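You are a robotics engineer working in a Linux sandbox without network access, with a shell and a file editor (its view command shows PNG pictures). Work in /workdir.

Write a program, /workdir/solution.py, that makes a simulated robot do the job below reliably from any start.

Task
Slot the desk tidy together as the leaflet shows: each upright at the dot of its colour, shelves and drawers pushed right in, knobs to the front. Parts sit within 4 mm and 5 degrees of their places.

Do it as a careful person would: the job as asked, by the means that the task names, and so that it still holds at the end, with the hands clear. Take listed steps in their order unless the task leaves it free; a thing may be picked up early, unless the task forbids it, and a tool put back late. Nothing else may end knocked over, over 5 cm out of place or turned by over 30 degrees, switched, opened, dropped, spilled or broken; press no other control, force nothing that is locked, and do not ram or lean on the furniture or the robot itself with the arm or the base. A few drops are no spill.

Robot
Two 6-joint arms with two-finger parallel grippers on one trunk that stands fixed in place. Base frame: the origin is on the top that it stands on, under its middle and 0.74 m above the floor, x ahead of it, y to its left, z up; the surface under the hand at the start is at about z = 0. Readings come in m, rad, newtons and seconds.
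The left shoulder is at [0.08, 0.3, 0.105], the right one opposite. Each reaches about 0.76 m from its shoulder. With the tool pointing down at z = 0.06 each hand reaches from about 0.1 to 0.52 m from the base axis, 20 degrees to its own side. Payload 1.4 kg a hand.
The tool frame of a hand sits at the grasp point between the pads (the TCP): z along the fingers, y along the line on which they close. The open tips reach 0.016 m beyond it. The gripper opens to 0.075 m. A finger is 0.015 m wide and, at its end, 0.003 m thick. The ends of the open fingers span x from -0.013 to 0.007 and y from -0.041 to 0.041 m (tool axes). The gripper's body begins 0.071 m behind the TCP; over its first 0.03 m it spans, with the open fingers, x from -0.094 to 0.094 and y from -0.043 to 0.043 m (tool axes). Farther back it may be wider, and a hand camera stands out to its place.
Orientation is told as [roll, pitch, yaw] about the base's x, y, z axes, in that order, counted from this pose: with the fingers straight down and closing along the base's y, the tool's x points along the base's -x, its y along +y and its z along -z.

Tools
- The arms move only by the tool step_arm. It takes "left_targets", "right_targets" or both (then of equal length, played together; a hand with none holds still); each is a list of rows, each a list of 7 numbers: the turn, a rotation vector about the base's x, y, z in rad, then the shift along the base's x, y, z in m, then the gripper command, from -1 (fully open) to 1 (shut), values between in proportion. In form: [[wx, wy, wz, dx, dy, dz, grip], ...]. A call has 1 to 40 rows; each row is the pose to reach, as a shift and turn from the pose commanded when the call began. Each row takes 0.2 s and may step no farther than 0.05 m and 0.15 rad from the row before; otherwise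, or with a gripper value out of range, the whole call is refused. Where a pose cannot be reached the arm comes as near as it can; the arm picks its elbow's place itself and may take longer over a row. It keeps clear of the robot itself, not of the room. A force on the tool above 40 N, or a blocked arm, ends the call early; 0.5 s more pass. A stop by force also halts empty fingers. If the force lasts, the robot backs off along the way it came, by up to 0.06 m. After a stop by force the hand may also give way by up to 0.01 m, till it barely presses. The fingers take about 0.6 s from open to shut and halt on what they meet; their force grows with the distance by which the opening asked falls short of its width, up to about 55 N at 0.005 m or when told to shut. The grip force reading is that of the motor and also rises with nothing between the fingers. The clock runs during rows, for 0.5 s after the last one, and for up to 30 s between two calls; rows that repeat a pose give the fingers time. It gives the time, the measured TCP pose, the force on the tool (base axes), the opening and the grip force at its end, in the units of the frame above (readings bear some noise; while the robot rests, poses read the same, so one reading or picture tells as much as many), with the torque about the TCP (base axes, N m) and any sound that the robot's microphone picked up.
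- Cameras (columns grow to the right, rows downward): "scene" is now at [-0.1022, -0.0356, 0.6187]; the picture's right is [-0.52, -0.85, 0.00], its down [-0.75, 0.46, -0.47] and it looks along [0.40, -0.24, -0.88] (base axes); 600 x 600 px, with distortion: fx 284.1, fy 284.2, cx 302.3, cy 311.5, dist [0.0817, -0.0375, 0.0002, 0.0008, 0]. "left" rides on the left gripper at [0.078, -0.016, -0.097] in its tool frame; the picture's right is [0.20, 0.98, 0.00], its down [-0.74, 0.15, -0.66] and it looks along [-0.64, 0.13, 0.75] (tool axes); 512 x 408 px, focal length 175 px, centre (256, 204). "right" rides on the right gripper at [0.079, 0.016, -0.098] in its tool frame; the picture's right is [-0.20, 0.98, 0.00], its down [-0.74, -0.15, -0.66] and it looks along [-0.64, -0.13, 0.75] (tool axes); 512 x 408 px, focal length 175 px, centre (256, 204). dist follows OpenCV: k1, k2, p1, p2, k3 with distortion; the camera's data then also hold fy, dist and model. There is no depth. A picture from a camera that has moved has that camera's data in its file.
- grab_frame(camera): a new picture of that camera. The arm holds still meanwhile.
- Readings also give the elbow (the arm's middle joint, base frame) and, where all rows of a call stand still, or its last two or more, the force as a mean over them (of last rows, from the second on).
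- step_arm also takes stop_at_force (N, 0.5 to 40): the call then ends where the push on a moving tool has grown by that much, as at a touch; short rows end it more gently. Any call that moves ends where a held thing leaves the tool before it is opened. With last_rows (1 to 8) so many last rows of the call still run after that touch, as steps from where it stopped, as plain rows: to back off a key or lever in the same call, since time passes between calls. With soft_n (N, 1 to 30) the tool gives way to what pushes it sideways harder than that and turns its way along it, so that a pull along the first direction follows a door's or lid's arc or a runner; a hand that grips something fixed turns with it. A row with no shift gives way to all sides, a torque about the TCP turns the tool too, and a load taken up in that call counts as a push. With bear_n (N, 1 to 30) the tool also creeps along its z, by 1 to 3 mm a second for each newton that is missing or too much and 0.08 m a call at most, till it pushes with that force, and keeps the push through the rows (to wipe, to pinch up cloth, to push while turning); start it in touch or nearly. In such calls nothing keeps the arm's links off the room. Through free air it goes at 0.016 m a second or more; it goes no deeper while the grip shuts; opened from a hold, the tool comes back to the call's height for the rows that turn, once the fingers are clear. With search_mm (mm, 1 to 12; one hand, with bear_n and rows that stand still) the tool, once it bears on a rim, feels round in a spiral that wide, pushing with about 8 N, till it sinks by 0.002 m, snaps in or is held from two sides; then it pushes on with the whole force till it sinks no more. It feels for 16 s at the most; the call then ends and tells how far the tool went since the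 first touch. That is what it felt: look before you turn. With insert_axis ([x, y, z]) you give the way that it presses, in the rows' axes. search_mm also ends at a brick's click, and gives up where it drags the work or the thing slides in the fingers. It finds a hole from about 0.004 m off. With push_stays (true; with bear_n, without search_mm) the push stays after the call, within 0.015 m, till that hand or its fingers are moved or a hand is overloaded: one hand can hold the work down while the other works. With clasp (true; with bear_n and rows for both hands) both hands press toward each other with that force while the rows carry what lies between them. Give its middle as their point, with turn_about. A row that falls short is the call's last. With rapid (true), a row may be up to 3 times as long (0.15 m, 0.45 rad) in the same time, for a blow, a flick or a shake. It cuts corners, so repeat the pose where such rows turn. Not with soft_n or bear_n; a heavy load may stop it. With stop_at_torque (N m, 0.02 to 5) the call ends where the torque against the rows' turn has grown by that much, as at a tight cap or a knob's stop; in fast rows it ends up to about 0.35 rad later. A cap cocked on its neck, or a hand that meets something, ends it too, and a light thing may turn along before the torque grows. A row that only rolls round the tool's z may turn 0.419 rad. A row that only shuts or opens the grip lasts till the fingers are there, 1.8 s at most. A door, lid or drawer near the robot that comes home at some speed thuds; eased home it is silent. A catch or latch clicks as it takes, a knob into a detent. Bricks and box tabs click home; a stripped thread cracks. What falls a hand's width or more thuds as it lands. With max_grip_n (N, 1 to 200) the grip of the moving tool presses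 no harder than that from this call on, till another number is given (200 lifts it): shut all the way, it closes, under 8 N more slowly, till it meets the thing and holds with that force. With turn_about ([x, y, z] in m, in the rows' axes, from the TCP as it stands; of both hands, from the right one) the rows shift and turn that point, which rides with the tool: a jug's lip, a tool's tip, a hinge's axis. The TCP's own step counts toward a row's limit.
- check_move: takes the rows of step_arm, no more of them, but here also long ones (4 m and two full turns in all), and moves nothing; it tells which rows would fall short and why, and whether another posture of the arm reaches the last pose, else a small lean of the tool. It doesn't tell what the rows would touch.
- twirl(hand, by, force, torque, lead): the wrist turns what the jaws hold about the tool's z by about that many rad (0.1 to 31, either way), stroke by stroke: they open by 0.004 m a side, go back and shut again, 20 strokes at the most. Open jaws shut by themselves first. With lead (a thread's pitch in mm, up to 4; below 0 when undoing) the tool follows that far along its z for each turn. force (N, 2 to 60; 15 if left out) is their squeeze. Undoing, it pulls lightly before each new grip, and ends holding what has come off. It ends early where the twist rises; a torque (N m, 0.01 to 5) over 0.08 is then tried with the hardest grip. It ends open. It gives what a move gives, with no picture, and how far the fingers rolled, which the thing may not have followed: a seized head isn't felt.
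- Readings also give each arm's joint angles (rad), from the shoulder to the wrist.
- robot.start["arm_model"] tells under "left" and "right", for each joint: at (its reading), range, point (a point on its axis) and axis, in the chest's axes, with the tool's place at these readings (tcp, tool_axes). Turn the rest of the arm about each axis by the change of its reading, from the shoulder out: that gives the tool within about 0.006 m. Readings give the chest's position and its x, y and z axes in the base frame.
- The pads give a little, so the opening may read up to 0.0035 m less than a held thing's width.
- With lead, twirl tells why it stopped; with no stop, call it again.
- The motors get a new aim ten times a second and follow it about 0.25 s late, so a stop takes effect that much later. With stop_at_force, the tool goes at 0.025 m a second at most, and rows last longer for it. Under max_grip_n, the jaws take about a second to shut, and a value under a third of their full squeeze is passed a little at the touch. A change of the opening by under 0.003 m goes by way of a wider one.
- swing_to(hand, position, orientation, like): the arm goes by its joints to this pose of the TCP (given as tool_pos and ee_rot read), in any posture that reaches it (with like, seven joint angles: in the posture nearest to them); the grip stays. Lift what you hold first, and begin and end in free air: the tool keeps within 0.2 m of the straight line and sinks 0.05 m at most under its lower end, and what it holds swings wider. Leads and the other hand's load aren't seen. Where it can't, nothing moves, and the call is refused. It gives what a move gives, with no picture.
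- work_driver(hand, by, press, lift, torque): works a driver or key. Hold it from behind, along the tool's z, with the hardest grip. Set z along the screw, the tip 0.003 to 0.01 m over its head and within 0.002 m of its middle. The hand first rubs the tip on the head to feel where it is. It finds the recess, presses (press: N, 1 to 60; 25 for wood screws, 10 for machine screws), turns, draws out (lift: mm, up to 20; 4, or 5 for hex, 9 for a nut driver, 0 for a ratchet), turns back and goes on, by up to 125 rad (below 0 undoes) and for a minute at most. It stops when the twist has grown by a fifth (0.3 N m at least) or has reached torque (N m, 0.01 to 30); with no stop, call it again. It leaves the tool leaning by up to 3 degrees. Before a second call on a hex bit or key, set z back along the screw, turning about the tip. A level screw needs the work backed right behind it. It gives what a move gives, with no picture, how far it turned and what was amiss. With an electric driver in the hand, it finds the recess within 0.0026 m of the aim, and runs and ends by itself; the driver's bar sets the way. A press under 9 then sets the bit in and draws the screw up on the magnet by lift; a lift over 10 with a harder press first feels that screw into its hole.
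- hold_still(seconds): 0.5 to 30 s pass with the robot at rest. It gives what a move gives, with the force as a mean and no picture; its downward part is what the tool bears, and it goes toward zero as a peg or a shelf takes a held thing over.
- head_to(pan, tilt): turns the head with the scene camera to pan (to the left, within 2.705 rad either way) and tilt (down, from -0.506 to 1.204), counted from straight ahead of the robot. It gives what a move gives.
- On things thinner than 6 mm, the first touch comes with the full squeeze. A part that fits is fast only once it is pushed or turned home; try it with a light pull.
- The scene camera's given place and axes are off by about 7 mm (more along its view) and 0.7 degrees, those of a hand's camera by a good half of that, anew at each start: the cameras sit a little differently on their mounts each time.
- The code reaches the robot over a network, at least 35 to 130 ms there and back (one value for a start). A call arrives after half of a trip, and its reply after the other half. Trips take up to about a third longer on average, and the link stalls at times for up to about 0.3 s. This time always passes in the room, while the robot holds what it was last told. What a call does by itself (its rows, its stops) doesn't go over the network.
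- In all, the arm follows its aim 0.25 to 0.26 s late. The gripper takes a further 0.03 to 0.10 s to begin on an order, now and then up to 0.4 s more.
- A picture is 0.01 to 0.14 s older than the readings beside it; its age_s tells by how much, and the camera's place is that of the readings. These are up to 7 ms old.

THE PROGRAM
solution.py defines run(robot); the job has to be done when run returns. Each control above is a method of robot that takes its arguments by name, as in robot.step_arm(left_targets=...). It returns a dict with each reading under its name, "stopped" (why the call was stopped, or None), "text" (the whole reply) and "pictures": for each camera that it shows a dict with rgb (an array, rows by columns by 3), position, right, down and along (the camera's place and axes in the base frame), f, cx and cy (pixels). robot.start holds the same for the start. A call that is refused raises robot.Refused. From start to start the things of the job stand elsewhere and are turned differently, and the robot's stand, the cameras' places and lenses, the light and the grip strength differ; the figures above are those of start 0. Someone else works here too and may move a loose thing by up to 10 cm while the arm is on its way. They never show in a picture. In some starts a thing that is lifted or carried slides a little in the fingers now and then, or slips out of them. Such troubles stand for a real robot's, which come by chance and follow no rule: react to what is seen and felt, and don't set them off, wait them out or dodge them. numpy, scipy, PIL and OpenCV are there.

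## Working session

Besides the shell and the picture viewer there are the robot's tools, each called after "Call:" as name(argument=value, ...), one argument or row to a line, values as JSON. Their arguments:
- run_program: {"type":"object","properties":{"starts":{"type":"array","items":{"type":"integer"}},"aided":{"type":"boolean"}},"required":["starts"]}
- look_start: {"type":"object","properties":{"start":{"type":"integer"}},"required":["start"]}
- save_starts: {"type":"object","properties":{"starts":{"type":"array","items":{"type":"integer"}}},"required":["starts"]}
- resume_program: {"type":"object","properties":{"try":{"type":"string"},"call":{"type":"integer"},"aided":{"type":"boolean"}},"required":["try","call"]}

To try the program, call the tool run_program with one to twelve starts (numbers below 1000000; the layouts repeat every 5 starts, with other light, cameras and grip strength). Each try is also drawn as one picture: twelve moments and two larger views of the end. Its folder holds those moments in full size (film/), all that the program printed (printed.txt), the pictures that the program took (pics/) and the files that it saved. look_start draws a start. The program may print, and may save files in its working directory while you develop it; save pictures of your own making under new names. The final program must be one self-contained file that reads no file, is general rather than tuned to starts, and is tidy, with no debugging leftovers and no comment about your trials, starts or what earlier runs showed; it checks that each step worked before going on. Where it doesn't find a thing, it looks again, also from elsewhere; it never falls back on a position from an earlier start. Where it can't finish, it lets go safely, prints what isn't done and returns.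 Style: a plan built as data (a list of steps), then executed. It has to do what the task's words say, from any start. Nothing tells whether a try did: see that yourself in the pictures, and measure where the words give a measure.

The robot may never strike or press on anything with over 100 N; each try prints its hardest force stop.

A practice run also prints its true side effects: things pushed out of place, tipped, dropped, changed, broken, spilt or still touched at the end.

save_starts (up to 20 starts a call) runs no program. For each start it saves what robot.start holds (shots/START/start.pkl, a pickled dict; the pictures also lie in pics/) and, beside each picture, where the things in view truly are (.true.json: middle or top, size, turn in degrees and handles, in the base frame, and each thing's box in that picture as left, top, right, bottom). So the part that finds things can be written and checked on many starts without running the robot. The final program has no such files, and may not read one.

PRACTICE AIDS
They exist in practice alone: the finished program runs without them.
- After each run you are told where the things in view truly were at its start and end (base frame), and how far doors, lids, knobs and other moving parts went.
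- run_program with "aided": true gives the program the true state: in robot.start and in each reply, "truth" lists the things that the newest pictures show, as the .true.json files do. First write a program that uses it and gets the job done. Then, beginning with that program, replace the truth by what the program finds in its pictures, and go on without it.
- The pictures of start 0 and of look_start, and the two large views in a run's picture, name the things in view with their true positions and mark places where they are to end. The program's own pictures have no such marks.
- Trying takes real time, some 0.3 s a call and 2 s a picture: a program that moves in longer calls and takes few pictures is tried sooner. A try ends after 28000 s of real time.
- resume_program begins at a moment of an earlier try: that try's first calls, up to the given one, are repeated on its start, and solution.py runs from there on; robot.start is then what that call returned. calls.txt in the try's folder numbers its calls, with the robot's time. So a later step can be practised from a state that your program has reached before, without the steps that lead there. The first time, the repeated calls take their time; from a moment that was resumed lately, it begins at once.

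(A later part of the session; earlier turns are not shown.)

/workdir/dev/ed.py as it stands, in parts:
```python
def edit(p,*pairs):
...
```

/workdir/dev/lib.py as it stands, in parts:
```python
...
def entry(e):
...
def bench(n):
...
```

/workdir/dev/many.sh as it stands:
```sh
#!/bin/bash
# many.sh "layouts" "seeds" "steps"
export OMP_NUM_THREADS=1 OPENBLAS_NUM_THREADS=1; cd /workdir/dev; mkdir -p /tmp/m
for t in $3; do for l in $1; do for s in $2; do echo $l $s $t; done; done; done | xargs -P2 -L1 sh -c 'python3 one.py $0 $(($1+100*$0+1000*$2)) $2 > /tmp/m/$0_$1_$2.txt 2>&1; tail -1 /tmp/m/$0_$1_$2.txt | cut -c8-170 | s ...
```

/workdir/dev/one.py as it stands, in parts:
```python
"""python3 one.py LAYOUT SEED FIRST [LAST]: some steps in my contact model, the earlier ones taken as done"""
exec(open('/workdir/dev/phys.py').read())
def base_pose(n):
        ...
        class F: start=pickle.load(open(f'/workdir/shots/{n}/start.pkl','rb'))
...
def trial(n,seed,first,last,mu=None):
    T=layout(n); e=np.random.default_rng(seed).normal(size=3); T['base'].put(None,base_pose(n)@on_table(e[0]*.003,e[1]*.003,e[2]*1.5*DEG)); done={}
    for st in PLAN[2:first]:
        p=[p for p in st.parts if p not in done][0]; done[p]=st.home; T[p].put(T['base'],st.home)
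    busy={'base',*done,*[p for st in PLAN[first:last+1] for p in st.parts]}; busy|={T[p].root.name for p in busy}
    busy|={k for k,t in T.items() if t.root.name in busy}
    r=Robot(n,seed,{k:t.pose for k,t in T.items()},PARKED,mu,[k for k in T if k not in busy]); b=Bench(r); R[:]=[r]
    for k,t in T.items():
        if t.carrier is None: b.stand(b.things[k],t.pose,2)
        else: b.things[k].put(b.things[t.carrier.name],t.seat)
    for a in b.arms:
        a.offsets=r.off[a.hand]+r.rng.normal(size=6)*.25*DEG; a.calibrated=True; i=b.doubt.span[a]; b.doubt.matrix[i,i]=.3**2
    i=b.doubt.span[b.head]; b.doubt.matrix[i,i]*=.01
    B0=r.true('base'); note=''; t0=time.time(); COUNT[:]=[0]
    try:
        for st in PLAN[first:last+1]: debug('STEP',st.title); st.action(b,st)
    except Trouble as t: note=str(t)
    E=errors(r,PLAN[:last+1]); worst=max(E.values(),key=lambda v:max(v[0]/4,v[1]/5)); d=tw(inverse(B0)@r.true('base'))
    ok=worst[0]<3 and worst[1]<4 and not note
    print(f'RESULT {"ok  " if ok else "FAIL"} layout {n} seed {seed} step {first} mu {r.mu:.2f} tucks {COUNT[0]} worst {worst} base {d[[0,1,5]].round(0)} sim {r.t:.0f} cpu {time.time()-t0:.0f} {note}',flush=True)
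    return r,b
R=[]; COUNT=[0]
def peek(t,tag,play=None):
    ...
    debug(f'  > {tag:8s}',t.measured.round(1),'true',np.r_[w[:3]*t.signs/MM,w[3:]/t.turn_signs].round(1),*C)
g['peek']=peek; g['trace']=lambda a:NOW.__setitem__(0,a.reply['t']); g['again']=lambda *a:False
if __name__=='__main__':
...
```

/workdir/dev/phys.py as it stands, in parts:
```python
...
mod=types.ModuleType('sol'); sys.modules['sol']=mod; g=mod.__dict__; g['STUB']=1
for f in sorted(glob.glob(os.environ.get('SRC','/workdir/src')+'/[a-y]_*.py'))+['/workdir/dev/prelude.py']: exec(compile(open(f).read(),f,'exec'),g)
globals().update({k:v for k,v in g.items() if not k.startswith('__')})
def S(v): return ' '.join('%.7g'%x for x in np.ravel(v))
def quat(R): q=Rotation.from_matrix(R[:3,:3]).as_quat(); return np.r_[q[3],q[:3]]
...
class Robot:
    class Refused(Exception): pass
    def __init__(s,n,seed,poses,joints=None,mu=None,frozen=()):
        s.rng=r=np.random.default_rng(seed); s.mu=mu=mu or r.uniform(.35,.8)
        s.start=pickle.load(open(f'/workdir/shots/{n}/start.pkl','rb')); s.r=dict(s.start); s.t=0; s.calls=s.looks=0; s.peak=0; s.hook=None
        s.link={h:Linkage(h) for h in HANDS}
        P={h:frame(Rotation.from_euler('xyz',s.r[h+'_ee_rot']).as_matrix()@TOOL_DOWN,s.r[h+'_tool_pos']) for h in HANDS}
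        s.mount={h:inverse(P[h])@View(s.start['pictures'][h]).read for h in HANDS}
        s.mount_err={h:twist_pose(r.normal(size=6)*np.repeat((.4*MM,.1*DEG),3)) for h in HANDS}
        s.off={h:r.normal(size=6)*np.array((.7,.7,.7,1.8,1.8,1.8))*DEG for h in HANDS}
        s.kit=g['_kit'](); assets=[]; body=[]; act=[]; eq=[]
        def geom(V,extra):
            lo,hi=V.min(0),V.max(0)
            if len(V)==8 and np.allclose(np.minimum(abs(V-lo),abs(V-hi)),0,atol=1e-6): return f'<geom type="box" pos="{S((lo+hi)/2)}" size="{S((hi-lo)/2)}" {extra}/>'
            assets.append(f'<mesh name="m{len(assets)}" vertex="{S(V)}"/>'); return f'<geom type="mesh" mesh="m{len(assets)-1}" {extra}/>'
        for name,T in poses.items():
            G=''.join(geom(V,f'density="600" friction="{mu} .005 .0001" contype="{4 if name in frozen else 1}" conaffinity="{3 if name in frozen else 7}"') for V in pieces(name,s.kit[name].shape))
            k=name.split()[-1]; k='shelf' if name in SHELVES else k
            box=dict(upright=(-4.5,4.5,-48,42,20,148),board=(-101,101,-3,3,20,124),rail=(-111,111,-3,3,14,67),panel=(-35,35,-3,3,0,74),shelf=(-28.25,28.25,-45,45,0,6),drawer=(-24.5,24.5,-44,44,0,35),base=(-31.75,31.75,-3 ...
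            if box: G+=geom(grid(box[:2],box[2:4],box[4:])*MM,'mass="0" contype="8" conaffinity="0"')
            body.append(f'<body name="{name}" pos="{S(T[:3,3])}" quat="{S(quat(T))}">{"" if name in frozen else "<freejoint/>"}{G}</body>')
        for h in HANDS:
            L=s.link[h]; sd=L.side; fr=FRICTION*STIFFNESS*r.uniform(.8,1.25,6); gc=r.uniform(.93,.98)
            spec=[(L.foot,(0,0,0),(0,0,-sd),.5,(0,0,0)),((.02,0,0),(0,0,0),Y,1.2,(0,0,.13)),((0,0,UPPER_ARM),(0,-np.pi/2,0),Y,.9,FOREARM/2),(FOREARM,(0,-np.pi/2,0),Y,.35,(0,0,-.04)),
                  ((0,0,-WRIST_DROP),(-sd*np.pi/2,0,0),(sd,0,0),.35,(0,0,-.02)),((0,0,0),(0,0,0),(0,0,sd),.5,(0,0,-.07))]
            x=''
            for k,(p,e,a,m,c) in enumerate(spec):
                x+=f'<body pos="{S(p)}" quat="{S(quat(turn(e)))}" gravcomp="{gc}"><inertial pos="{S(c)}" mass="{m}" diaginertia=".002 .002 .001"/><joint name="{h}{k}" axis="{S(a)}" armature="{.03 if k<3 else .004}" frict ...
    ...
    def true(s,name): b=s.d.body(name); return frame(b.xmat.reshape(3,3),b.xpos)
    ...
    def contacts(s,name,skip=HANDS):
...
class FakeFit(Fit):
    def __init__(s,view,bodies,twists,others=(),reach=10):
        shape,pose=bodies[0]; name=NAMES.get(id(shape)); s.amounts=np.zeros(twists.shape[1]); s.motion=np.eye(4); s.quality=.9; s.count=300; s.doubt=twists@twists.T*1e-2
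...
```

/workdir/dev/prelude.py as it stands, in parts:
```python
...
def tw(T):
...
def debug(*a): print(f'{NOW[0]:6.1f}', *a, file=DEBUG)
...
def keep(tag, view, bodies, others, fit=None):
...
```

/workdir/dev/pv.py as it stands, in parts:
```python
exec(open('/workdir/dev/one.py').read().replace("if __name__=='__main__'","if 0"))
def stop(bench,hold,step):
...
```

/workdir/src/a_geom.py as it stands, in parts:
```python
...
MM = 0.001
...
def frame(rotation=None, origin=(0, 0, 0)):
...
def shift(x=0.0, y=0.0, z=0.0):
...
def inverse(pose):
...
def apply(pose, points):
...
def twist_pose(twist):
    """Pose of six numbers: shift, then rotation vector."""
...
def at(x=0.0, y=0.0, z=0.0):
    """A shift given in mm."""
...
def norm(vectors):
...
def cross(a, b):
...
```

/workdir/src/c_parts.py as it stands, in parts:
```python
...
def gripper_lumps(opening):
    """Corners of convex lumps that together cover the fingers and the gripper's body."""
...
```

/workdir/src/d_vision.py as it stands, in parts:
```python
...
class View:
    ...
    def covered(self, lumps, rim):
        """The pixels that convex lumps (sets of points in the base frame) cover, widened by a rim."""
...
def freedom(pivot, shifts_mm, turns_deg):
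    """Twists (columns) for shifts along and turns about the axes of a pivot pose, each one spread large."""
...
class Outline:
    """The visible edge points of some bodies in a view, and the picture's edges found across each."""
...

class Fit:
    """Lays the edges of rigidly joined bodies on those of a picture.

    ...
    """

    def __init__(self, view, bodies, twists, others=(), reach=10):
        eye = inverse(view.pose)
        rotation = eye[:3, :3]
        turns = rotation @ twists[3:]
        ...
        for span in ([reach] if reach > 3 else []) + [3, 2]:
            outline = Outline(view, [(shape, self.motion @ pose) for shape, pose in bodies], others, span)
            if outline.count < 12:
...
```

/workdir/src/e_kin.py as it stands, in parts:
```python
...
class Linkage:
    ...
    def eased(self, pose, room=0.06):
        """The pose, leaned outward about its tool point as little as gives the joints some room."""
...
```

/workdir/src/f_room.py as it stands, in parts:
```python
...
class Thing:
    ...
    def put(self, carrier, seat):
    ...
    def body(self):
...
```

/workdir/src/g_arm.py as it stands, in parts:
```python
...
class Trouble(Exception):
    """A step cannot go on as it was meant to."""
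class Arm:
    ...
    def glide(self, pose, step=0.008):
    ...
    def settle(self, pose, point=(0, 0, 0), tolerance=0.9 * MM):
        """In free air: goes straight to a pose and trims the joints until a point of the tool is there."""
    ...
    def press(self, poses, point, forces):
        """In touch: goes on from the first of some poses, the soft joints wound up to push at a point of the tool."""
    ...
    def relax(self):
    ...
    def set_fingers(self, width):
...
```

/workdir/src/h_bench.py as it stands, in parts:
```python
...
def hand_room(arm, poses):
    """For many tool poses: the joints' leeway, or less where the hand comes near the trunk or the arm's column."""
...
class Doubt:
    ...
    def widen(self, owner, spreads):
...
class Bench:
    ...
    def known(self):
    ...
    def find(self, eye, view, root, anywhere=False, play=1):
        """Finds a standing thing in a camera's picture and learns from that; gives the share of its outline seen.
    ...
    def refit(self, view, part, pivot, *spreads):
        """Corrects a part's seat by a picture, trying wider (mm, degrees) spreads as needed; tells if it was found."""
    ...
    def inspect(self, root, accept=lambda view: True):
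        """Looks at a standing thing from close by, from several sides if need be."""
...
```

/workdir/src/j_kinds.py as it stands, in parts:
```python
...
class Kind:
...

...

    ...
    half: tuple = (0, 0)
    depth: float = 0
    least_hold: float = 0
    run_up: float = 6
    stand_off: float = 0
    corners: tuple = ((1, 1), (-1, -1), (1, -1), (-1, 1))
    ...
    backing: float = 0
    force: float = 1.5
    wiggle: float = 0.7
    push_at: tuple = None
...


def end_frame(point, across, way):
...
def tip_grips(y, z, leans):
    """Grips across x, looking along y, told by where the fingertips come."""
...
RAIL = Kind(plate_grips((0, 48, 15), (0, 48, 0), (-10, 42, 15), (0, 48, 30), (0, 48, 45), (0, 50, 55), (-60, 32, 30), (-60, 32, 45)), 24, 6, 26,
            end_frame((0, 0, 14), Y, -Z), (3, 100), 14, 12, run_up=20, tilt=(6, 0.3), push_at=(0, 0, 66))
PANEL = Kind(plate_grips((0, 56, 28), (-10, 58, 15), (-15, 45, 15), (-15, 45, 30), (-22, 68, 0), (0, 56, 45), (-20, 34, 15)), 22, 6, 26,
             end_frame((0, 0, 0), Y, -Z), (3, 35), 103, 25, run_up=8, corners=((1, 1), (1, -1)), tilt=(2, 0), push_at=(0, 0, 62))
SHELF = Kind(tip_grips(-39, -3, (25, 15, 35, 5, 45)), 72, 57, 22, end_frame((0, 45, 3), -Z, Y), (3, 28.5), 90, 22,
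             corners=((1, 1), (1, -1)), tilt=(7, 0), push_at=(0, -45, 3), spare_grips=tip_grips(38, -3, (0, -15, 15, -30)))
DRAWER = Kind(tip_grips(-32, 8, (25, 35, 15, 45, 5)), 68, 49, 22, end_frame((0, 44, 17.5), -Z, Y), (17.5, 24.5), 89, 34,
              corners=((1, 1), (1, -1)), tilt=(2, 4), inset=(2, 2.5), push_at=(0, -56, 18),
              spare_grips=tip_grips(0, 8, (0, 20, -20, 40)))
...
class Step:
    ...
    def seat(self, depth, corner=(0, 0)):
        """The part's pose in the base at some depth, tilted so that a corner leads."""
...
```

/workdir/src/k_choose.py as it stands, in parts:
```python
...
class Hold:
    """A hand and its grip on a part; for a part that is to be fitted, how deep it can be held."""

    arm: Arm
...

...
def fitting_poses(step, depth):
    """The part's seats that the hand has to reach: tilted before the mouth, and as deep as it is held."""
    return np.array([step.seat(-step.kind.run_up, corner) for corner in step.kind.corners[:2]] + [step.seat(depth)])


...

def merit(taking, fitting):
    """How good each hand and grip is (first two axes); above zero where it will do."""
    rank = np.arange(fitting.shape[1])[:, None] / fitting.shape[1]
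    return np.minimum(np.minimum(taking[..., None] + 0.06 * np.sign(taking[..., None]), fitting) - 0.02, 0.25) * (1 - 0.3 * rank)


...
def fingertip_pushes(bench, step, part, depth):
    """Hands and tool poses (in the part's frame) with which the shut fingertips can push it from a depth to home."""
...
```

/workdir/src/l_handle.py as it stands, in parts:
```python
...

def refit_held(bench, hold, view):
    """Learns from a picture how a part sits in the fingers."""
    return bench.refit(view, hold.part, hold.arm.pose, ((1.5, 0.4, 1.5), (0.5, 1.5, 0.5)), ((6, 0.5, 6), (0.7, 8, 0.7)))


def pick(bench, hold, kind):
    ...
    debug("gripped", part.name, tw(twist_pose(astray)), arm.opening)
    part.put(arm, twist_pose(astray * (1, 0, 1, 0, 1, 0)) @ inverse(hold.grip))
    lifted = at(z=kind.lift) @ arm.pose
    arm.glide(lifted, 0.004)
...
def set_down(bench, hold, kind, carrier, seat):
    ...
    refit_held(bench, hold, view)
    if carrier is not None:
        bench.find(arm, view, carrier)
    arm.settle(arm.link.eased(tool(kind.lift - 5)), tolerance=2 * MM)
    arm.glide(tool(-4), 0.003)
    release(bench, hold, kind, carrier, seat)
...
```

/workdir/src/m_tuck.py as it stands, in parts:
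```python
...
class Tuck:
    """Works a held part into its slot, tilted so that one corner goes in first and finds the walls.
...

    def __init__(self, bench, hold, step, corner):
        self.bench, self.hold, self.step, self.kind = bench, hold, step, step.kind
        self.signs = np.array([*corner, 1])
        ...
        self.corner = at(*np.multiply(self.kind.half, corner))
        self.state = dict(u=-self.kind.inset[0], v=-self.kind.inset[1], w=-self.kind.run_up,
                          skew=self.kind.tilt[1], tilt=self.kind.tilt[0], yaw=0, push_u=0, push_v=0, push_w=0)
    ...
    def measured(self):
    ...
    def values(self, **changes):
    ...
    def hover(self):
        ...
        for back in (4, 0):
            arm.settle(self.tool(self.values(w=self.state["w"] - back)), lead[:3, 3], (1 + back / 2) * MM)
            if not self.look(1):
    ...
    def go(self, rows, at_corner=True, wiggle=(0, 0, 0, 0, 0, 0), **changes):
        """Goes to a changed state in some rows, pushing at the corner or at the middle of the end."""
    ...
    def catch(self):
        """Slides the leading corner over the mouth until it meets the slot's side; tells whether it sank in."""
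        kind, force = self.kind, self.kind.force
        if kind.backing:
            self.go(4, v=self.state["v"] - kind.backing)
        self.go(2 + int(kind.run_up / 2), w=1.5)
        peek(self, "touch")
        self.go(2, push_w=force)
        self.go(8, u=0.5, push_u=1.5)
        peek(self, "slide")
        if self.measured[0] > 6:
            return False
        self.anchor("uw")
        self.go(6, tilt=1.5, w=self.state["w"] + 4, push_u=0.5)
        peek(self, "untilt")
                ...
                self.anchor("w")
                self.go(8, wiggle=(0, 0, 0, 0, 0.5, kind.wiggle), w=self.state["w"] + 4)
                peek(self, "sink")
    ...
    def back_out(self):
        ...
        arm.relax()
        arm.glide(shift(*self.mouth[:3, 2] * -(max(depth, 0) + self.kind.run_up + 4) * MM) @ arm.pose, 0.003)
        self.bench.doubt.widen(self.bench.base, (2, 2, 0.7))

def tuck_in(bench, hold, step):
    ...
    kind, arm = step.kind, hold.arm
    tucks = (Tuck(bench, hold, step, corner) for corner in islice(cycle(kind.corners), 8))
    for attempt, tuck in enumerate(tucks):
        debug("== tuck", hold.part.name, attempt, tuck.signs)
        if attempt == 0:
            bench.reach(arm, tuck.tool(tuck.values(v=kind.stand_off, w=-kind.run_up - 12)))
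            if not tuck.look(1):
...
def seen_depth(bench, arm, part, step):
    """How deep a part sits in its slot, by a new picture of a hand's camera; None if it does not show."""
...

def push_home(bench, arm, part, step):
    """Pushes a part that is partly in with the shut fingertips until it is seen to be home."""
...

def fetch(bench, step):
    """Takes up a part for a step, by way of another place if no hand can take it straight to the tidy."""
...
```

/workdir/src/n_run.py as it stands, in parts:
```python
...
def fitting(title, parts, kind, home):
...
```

```bash
cd /workdir && cat > /tmp/e.py <<'EOF'
import sys; sys.path.insert(0,'/workdir/dev')
from ed import edit
edit('src/d_vision.py',
('''class Fit:
''','''class HeldOutline(Outline):
    """The outline of a part in the fingers: its shading is unknown, and its few cross edges tell the most."""

    def expected_contrast(self, scene, eye):
        return np.zeros((self.count, 3))

    def find_edges(self, along, contrast, reach):
        super().find_edges(along, contrast, reach)
        rarity = np.sum((self.normals @ self.normals.T) ** 8, axis=1) ** -0.75
        self.weight = 0.6 * rarity / rarity.mean()


class Fit:
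'''),
('def __init__(self, view, bodies, twists, others=(), reach=10):\n        eye = inverse(view.pose)\n        rotation','def __init__(self, view, bodies, twists, others=(), reach=10, traced=Outline):\n        eye = inverse(view.pose)\n        rotation'),
('outline = Outline(view, [(shape, self.motion','outline = traced(view, [(shape, self.motion'))
edit('dev/phys.py',('others=(),reach=10):','others=(),reach=10,traced=None):'))
edit('dev/stub.py',('others=(),reach=10):','others=(),reach=10,traced=None):'))
edit('src/k_choose.py',
('''    """A hand and its grip on a part; for a part that is to be fitted, how deep it can be held."""
''','''    """A hand and its grip on a part, how deep the part can be held in its slot, and its seat when it was taken."""
'''),
('''    depth: float = 0

''','''    depth: float = 0
    first_seat: np.ndarray = None

'''),
('''    return np.array([step.seat(-step.kind.run_up, corner) for corner in step.kind.corners[:2]] + [step.seat(depth)])
''','''    return np.array([step.seat(-step.kind.run_up, step.kind.corners[0]), step.seat(0), step.seat(depth)])
'''),
('''def merit(taking, fitting):
    """How good each hand and grip is (first two axes); above zero where it will do."""
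    rank = np.arange(fitting.shape[1])[:, None] / fitting.shape[1]
    return np.minimum(np.minimum(taking[..., None] + 0.06 * np.sign(taking[..., None]), fitting) - 0.02, 0.25) * (1 - 0.3 * rank)
''','''def merit(taking, fitting):
    """How good each hand and grip is (first two axes); above zero where it will do."""
    rank = np.arange(fitting.shape[1])[:, None] / fitting.shape[1]
    return np.minimum(np.minimum(taking[..., None] + 0.06 * np.sign(taking[..., None]), fitting + 0.02), 0.25) * (1 - 0.3 * rank)
'''))
edit('src/l_handle.py',
('''    """Learns from a picture how a part sits in the fingers."""
    return bench.refit(view, hold.part, hold.arm.pose, ((1.5, 0.4, 1.5), (0.5, 1.5, 0.5)), ((6, 0.5, 6), (0.7, 8, 0.7)))
''','''    """Learns from a picture whether a part has slid down or swung round in the fingers; tells if it was found."""
    arm, part, fits = hold.arm, hold.part, []
    near_finger = [0, 1, 2] if arm.hand == "left" else [3, 4, 5]
    view.blind = view.covered(apply(arm.pose, gripper_lumps(arm.opening)[near_finger + [6, 7]]), 1)
    others = [thing.body for thing in bench.known() if thing is not part]
    taken, closing = arm.pose @ hold.first_seat, arm.pose[:3, 1]
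    pads = frame(np.c_[cross(closing, taken[:3, 2]), closing, taken[:3, 2]], apply(arm.pose, 8 * MM * Z))
    for start, shifts, turns, reach in ((part.pose, (0.6, 0.4, 0.6), (0.5, 0.4, 0.5), 4),
                                        (taken @ at(z=-3), (2, 0.4, 5), (0.5, 3, 0.5), 24),
                                        (taken @ at(z=-5), (3, 0.5, 9), (0.7, 10, 0.7), 44)):
        fit = Fit(view, [(part.shape, start)], freedom(pads, shifts, turns), others, reach, HeldOutline)
        fits.append((fit.quality - 0.02 * len(fits) ** 2, fit.motion @ start))
        debug("  held", part.name, round(fit.quality, 2), fit.count, tw(inverse(pads) @ fits[-1][1] @ inverse(taken) @ pads))
        keep("held", view, [(part.shape, start)], others, fit)
        if len(fits) > 1 and max(quality for quality, _ in fits) > 0.62:
            break
    quality, pose = max(fits, key=lambda entry: entry[0])
    if quality > 0.35:
        part.seat = inverse(arm.pose) @ pose
    return quality > 0.35
'''),
('''    part.put(arm, twist_pose(astray * (1, 0, 1, 0, 1, 0)) @ inverse(hold.grip))
''','''    hold.first_seat = twist_pose(astray * (1, 0, 1, 0, 1, 0)) @ inverse(hold.grip)
    part.put(arm, hold.first_seat)
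'''),
('''    refit_held(bench, hold, view)
    if carrier is not None:
        bench.find(arm, view, carrier)
''','''    if carrier is not None:
        bench.find(arm, view, carrier)
    refit_held(bench, hold, view)
'''))
edit('src/j_kinds.py',
('''    force: float = 1.5
''','''    touch: tuple = (1.5, 1.5)
    force: float = 1.5
'''),
('run_up=20, tilt=(6, 0.3),','run_up=20, tilt=(8, 0), wiggle=0.5,'),
('corners=((1, 1), (1, -1)), tilt=(2, 0),','corners=((1, 1),), tilt=(1.5, 0), inset=(2, 0), touch=(-1, 0),'),
('tip_grips(-39, -3, (25','tip_grips(-39, -8, (25'),
('corners=((1, 1), (1, -1)), tilt=(7, 0),','corners=((1, 1), (-1, 1)), tilt=(7, 0), touch=(3, 1), force=1, wiggle=1.2,'),
('tip_grips(38, -3,','tip_grips(38, -8,'),
('''end_frame((0, 44, 17.5), -Z, Y), (17.5, 24.5), 89, 34,
              corners=((1, 1), (1, -1)), tilt=(2, 4), inset=(2, 2.5),''','''end_frame((0, 44, 17.5), X, Y), (24.5, 17.5), 89, 34,
              corners=((1, 1), (-1, 1)), tilt=(5, 0), inset=(2, 4), backing=-2.7, touch=(3, 0.3), force=1,'''))
edit('src/m_tuck.py',
('''    def __init__(self, bench, hold, step, corner):
''','''    def __init__(self, bench, hold, step, corner, offset):
'''),
('v=-self.kind.inset[1], w=','v=offset - self.kind.inset[1], w='),
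('''        kind, force = self.kind, self.kind.force
''','''        kind = self.kind
'''),
('''w=1.5)
        peek(self, "touch")
        self.go(2, push_w=force)
''','''w=kind.touch[0])
        peek(self, "touch")
        self.go(2, push_w=kind.touch[1])
'''),
('''w=self.state["w"] + 4, push_u=0.5)''','''w=self.state["w"] + 4, push_u=0.5, push_w=kind.force)'''),
('wiggle=(0, 0, 0, 0, 0.5, kind.wiggle), w=','wiggle=(0, not kind.tilt[1], 0, 0, 0.5, kind.wiggle), w='),
('''        if self.measured[0] > 6:
            return False
''','''        if self.measured[0] > 6.5:
            return False
'''),
('''    tucks = (Tuck(bench, hold, step, corner) for corner in islice(cycle(kind.corners), 8))
    for attempt, tuck in enumerate(tucks):
''','''    corners = [corner for corner in kind.corners
               if hand_room(arm, bench.base.pose @ step.seat(-kind.run_up - 4, corner) @ inverse(hold.part.seat)) > -0.02]
    for attempt, (corner, offset) in enumerate(zip(cycle(corners or kind.corners), (0, 0, -1, 1, 1, -1, 0, 0))):
        tuck = Tuck(bench, hold, step, corner, offset)
'''),
('tuck.tool(tuck.values(v=kind.stand_off, w=-kind.run_up - 12))','tuck.tool(tuck.values(v=tuck.state["v"] + kind.stand_off, w=-kind.run_up - 12))'),
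('''        arm.glide(shift(*self.mouth[:3, 2] * -(max(depth, 0) + self.kind.run_up + 4) * MM) @ arm.pose, 0.003)
''','''        arm.glide(arm.link.eased(shift(*self.mouth[:3, 2] * -(max(depth, 0) + self.kind.run_up + 4) * MM) @ arm.pose, -0.03), 0.003)
'''),
('''            arm.settle(self.tool(self.values(w=self.state["w"] - back)), lead''','''            arm.settle(arm.link.eased(self.tool(self.values(w=self.state["w"] - back)), -0.03), lead'''))
s=open('src/m_tuck.py').read()
a=s.index('def push_home'); b=s.index('def fetch')
s=s[:a]+'''def nudge(bench, arm, tool, step, depth, force):
    """Pushes a part on from a depth with shaking fingertips, never far ahead of it; gives the depth they reach."""
    mouth, tip, stalls = bench.base.pose @ step.mouth, tool @ at(z=16), 0
    lead = inverse(step.kind.end) @ tip
    while stalls < 2 and depth < step.kind.depth + 1:
        phase = np.linspace(0, 2 * np.pi, 9)
        places = np.c_[np.sin(2 * phase), np.sin(phase), np.linspace(depth, min(depth + 9, step.kind.depth + 4), 9)]
        places[:, :2] *= 0.6 + stalls
        arm.press([mouth @ at(*place) @ lead @ at(z=-16) for place in places], 16 * MM * Z, [mouth[:3, 2] * force] * 9)
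        before, depth = depth, (apply(inverse(mouth) @ arm.pose, 16 * MM * Z) - lead[:3, 3])[2] / MM
        stalls = stalls + 1 if depth < before + 2 else 0
        peek_push(bench, arm, step, depth)
    return depth


def push_home(bench, arm, part, step):
    """Pushes a part that is partly in with the shut fingertips until it is seen to be home."""
    kind = step.kind
    for force in (0.3, 0.6, 1, 1.5, 2):
        depth = seen_depth(bench, arm, part, step)
        if depth is None:
            bench.inspect(bench.base)
            raise Trouble(f"the {part.name} does not show in the tidy")
        if depth > kind.depth - 1.5:
            return
        arm, tool = next(fingertip_pushes(bench, step, part, depth), (None, None))
        if arm is None:
            raise Trouble(f"the fingers cannot get at the {part.name}")
        arm.set_fingers(0)
        bench.reach(arm, bench.base.pose @ step.seat(depth - 12) @ tool)
        depth = seen_depth(bench, arm, part, step) or depth
        arm.settle(bench.base.pose @ step.seat(depth - 5) @ tool, tolerance=1.3 * MM)
        reached = nudge(bench, arm, tool, step, depth - 5, force * kind.force)
        debug("pushed", part.name, round(depth, 1), round(reached, 1), arm.force)
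        part.seat = step.seat(np.clip(reached, depth, kind.depth))
        bench.doubt.widen(bench.base, (2, 2, 0.7))
        arm.relax()
        arm.glide(arm.link.eased(bench.base.pose @ step.seat(reached - 25) @ tool), 0.005)
    raise Trouble(f"the {part.name} does not go right in")


'''+s[b:]
open('src/m_tuck.py','w').write(s)
open('dev/e4.py','a').write('''def peek_push(b, a, step, depth): debug('  > nudge', round(depth, 1), ((b.base.pose @ step.mouth)[:3, :3].T @ a.force).round(1))
''')
edit('dev/one.py',("g['peek']=peek;","""def peek_push(b,a,step,depth):
    r=R[0]; M=r.true('base')@step.mouth; p=min([p for p in step.parts],key=lambda p:norm((inverse(M)@r.true(p)@step.kind.end)[:2,3])); w=tw(inverse(M)@r.true(p)@step.kind.end)
    C=[f"{o.split()[0]}@{(apply(inverse(M),x)/MM).round(0)}{(F@M[:3,:3]).round(1)}" for o,x,F in sorted(r.contacts(p,'?'),key=lambda c:-norm(c[2]))[:4]]
    debug('  > nudge',round(depth,1),'true',w.round(1),*C)
g['peek_push']=peek_push; g['peek']=peek;"""),
("[k for k in T if k not in busy])","[k for k in T if k not in busy],[p for p in done if 'WELD' in os.environ or first>7])"))
edit('dev/phys.py',("frozen=()):","frozen=(),welded=()):"),
("        for name,T in poses.items():\n","        extra=''\n        for name,T in sorted(poses.items(),key=lambda e:e[0]=='base'):\n"),
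("""            body.append(f'<body name="{name}" pos="{S(T[:3,3])}" quat="{S(quat(T))}">{"" if name in frozen else "<freejoint/>"}{G}</body>')""",
"""            if name in welded: T=inverse(poses['base'])@T; extra+=f'<body name="{name}" pos="{S(T[:3,3])}" quat="{S(quat(T))}">{G}</body>'; continue
            body.append(f'<body name="{name}" pos="{S(T[:3,3])}" quat="{S(quat(T))}">{"" if name in frozen else "<freejoint/>"}{G}{extra*(name=="base")}</body>')"""))
EOF
python3 /tmp/e.py; rm -f /tmp/basepose*; (timeout 560 dev/many.sh "0 6 2 3 4" "0" "8 9 10 11 12 13 14")
```

```text
ok layout 6 seed 8600 step 8 mu 0.66 tucks 1 worst (0.3, 0.1) base [0. -0. 0.] sim 70 cpu 4 
ok layout 0 seed 8000 step 8 mu 0.46 tucks 2 worst (0.3, 0.0) base [0. -0. 0.] sim 88 cpu 7 
ok layout 2 seed 8200 step 8 mu 0.53 tucks 1 worst (0.1, 0.1) base [0. -0. 0.] sim 68 cpu 5 
ok layout 3 seed 8300 step 8 mu 0.71 tucks 1 worst (0.2, 0.1) base [0. -0. 0.] sim 71 cpu 5 
FAIL layout 0 seed 9000 step 9 mu 0.46 tucks 0 worst (277.9, 85.7) base [0. 0. 0.] sim 17 cpu 1 the shelf 3 is not between the fingers
ok layout 4 seed 8400 step 8 mu 0.71 tucks 1 worst (0.2, 0.2) base [-0. -0. -0.] sim 66 cpu 5 
FAIL layout 2 seed 9200 step 9 mu 0.71 tucks 0 worst (121.2, 8.6) base [0. 0. -0.] sim 15 cpu 1 the shelf 1 is not between the fingers
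FAIL layout 3 seed 9300 step 9 mu 0.72 tucks 0 worst (100.2, 5.5) base [0. 0. 0.] sim 31 cpu 3 the shelf 1 is not between the fingers
FAIL layout 4 seed 9400 step 9 mu 0.39 tucks 0 worst (202.4, 23.9) base [0. 0. 0.] sim 15 cpu 1 the shelf 1 is not between the fingers
FAIL layout 0 seed 10000 step 10 mu 0.58 tucks 0 worst (133.0, 0.0) base [0. 0. 0.] sim 17 cpu 1 the shelf 3 is not between the fingers
FAIL layout 6 seed 10600 step 10 mu 0.67 tucks 0 worst (133.0, 0.0) base [0. 0. 0.] sim 15 cpu 1 the shelf 2 is not between the fingers
ok layout 6 seed 9600 step 9 mu 0.66 tucks 2 worst (0.4, 0.2) base [-9. -17. -8.] sim 177 cpu 22 
FAIL layout 2 seed 10200 step 10 mu 0.51 tucks 0 worst (133.0, 0.0) base [0. 0. 0.] sim 21 cpu 1 the shelf 2 is not between the fingers
FAIL layout 3 seed 10300 step 10 mu 0.48 tucks 0 worst (133.0, 0.0) base [0. 0. -0.] sim 15 cpu 1 the shelf 2 is not between the fingers
FAIL layout 0 seed 11000 step 11 mu 0.64 tucks 0 worst (44.5, 0.0) base [0. 0. 0.] sim 17 cpu 1 the shelf 3 is not between the fingers
FAIL layout 4 seed 10400 step 10 mu 0.57 tucks 0 worst (133.0, 0.0) base [0. 0. -0.] sim 41 cpu 3 the shelf 2 is not between the fingers
FAIL layout 6 seed 11600 step 11 mu 0.64 tucks 0 worst (44.5, 0.0) base [0. 0. -0.] sim 20 cpu 1 the shelf 3 is not between the fingers
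FAIL layout 2 seed 11200 step 11 mu 0.42 tucks 0 worst (44.5, 0.0) base [0. 0. -0.] sim 16 cpu 1 the shelf 3 is not between the fingers
FAIL layout 3 seed 11300 step 11 mu 0.50 tucks 0 worst (44.5, 0.0) base [0. 0. 0.] sim 15 cpu 1 the shelf 3 is not between the fingers
FAIL layout 4 seed 11400 step 11 mu 0.61 tucks 0 worst (44.5, 0.0) base [0. 0. 0.] sim 16 cpu 1 the shelf 3 is not between the fingers
ok layout 0 seed 12000 step 12 mu 0.64 tucks 1 worst (1.3, 0.0) base [0. -0. 0.] sim 89 cpu 7 
ok layout 6 seed 12600 step 12 mu 0.55 tucks 1 worst (1.6, 0.0) base [0. -0. -0.] sim 116 cpu 11 
ok layout 2 seed 12200 step 12 mu 0.75 tucks 1 worst (1.6, 0.0) base [-0. 0. -0.] sim 121 cpu 12 
ok layout 3 seed 12300 step 12 mu 0.59 tucks 1 worst (1.5, 0.0) base [0. 0. 0.] sim 115 cpu 11 
ok layout 4 seed 12400 step 12 mu 0.50 tucks 1 worst (1.3, 0.0) base [0. -0. 0.] sim 117 cpu 11 
ok layout 0 seed 13000 step 13 mu 0.50 tucks 1 worst (1.3, 0.0) base [0. 0. 0.] sim 105 cpu 10 
ok layout 6 seed 13600 step 13 mu 0.40 tucks 1 worst (1.6, 0.0) base [0. -0. 0.] sim 91 cpu 9 
ok layout 2 seed 13200 step 13 mu 0.62 tucks 1 worst (1.4, 0.0) base [-0. -0. -0.] sim 134 cpu 10 
ok layout 3 seed 13300 step 13 mu 0.45 tucks 1 worst (1.2, 0.2) base [-0. 0. 0.] sim 132 cpu 11 
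ok layout 4 seed 13400 step 13 mu 0.45 tucks 1 worst (1.3, 0.0) base [0. -0. 0.] sim 98 cpu 9 
ok layout 0 seed 14000 step 14 mu 0.66 tucks 1 worst (1.5, 0.0) base [0. -0. 0.] sim 102 cpu 7 
ok layout 6 seed 14600 step 14 mu 0.36 tucks 1 worst (1.3, 0.0) base [-0. -0. -0.] sim 86 cpu 6 
ok layout 2 seed 14200 step 14 mu 0.66 tucks 1 worst (1.4, 0.4) base [0. 0. 0.] sim 85 cpu 7 
ok layout 3 seed 14300 step 14 mu 0.78 tucks 1 worst (1.1, 0.6) base [-0. 0. 0.] sim 87 cpu 7 
ok layout 4 seed 14400 step 14 mu 0.68 tucks 1 worst (1.5, 0.1) base [0. -0. 0.] sim 92 cpu 7 
```

```bash
cd /workdir && ls && ls src dev && wc -l src/*.py dev/*.py && cat dev/build.sh
```

```text
dev
pics
runs
shots
solution.py
src
start0
v
dev:
build.sh
d007.pkl
dry.py
e1.py
e2.py
e3.py
e4.py
ed.py
kin0.py
l.sh
lib.py
log.pkl
m1.py
m10.py
m11.py
m12.py
m13.py
m14.py
m15.py
m16.py
m17.py
m18.py
m19.py
m2.py
m20.py
m21.py
m22.py
m3.py
m4.py
m5.py
m6.py
m7.py
m8.py
m9.py
many.sh
mont.py
mounts.pkl
o.sh
one.py
p1.py
phys.py
prelude.py
pv.py
s1.py
s2.py
s3.py
src_old
stub.py
stubs.sh
t1.py
t2.py
t3.py
t4.py
t5.py
t6.py
t7.py
t8.py
t9.py
tl.sh
tr.py
trace.pkl
v1.py
x1.py
x2.py
x3.py
x4.py
xbase.py
zoom.py

src:
a_geom.py
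b_shape.py
c_parts.py
d_vision.py
e_kin.py
f_room.py
g_arm.py
h_bench.py
i_survey.py
j_kinds.py
k_choose.py
l_handle.py
m_tuck.py
n_run.py
   104 src/a_geom.py
   194 src/b_shape.py
    93 src/c_parts.py
   298 src/d_vision.py
    83 src/e_kin.py
   169 src/f_room.py
   193 src/g_arm.py
   266 src/h_bench.py
    56 src/i_survey.py
    89 src/j_kinds.py
   223 src/k_choose.py
   112 src/l_handle.py
   226 src/m_tuck.py
    32 src/n_run.py
     9 dev/dry.py
    82 dev/e1.py
   102 dev/e2.py
    10 dev/e3.py
    16 dev/e4.py
     5 dev/ed.py
    35 dev/kin0.py
    43 dev/lib.py
    26 dev/m1.py
    10 dev/m10.py
    17 dev/m11.py
    23 dev/m12.py
    33 dev/m13.py
     8 dev/m14.py
     8 dev/m15.py
    18 dev/m16.py
    17 dev/m17.py
     8 dev/m18.py
     8 dev/m19.py
    14 dev/m2.py
     8 dev/m20.py
     7 dev/m21.py
    24 dev/m22.py
    16 dev/m3.py
    23 dev/m4.py
    12 dev/m5.py
     9 dev/m6.py
    19 dev/m7.py
     8 dev/m8.py
     9 dev/m9.py
    19 dev/mont.py
    41 dev/one.py
    42 dev/p1.py
   180 dev/phys.py
    57 dev/prelude.py
     9 dev/pv.py
    21 dev/s1.py
    14 dev/s2.py
    27 dev/s3.py
    55 dev/stub.py
    13 dev/t1.py
    16 dev/t2.py
    43 dev/t3.py
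    21 dev/t4.py
    14 dev/t5.py
    27 dev/t6.py
    13 dev/t7.py
    70 dev/t8.py
    16 dev/t9.py
     7 dev/tr.py
     7 dev/v1.py
    31 dev/x1.py
    28 dev/x2.py
    30 dev/x3.py
    28 dev/x4.py
    50 dev/xbase.py
    40 dev/zoom.py
  3684 total
#!/bin/bash
cd /workdir; cat src/[a-y]_*.py dev/prelude.py "$@" > solution.py
```

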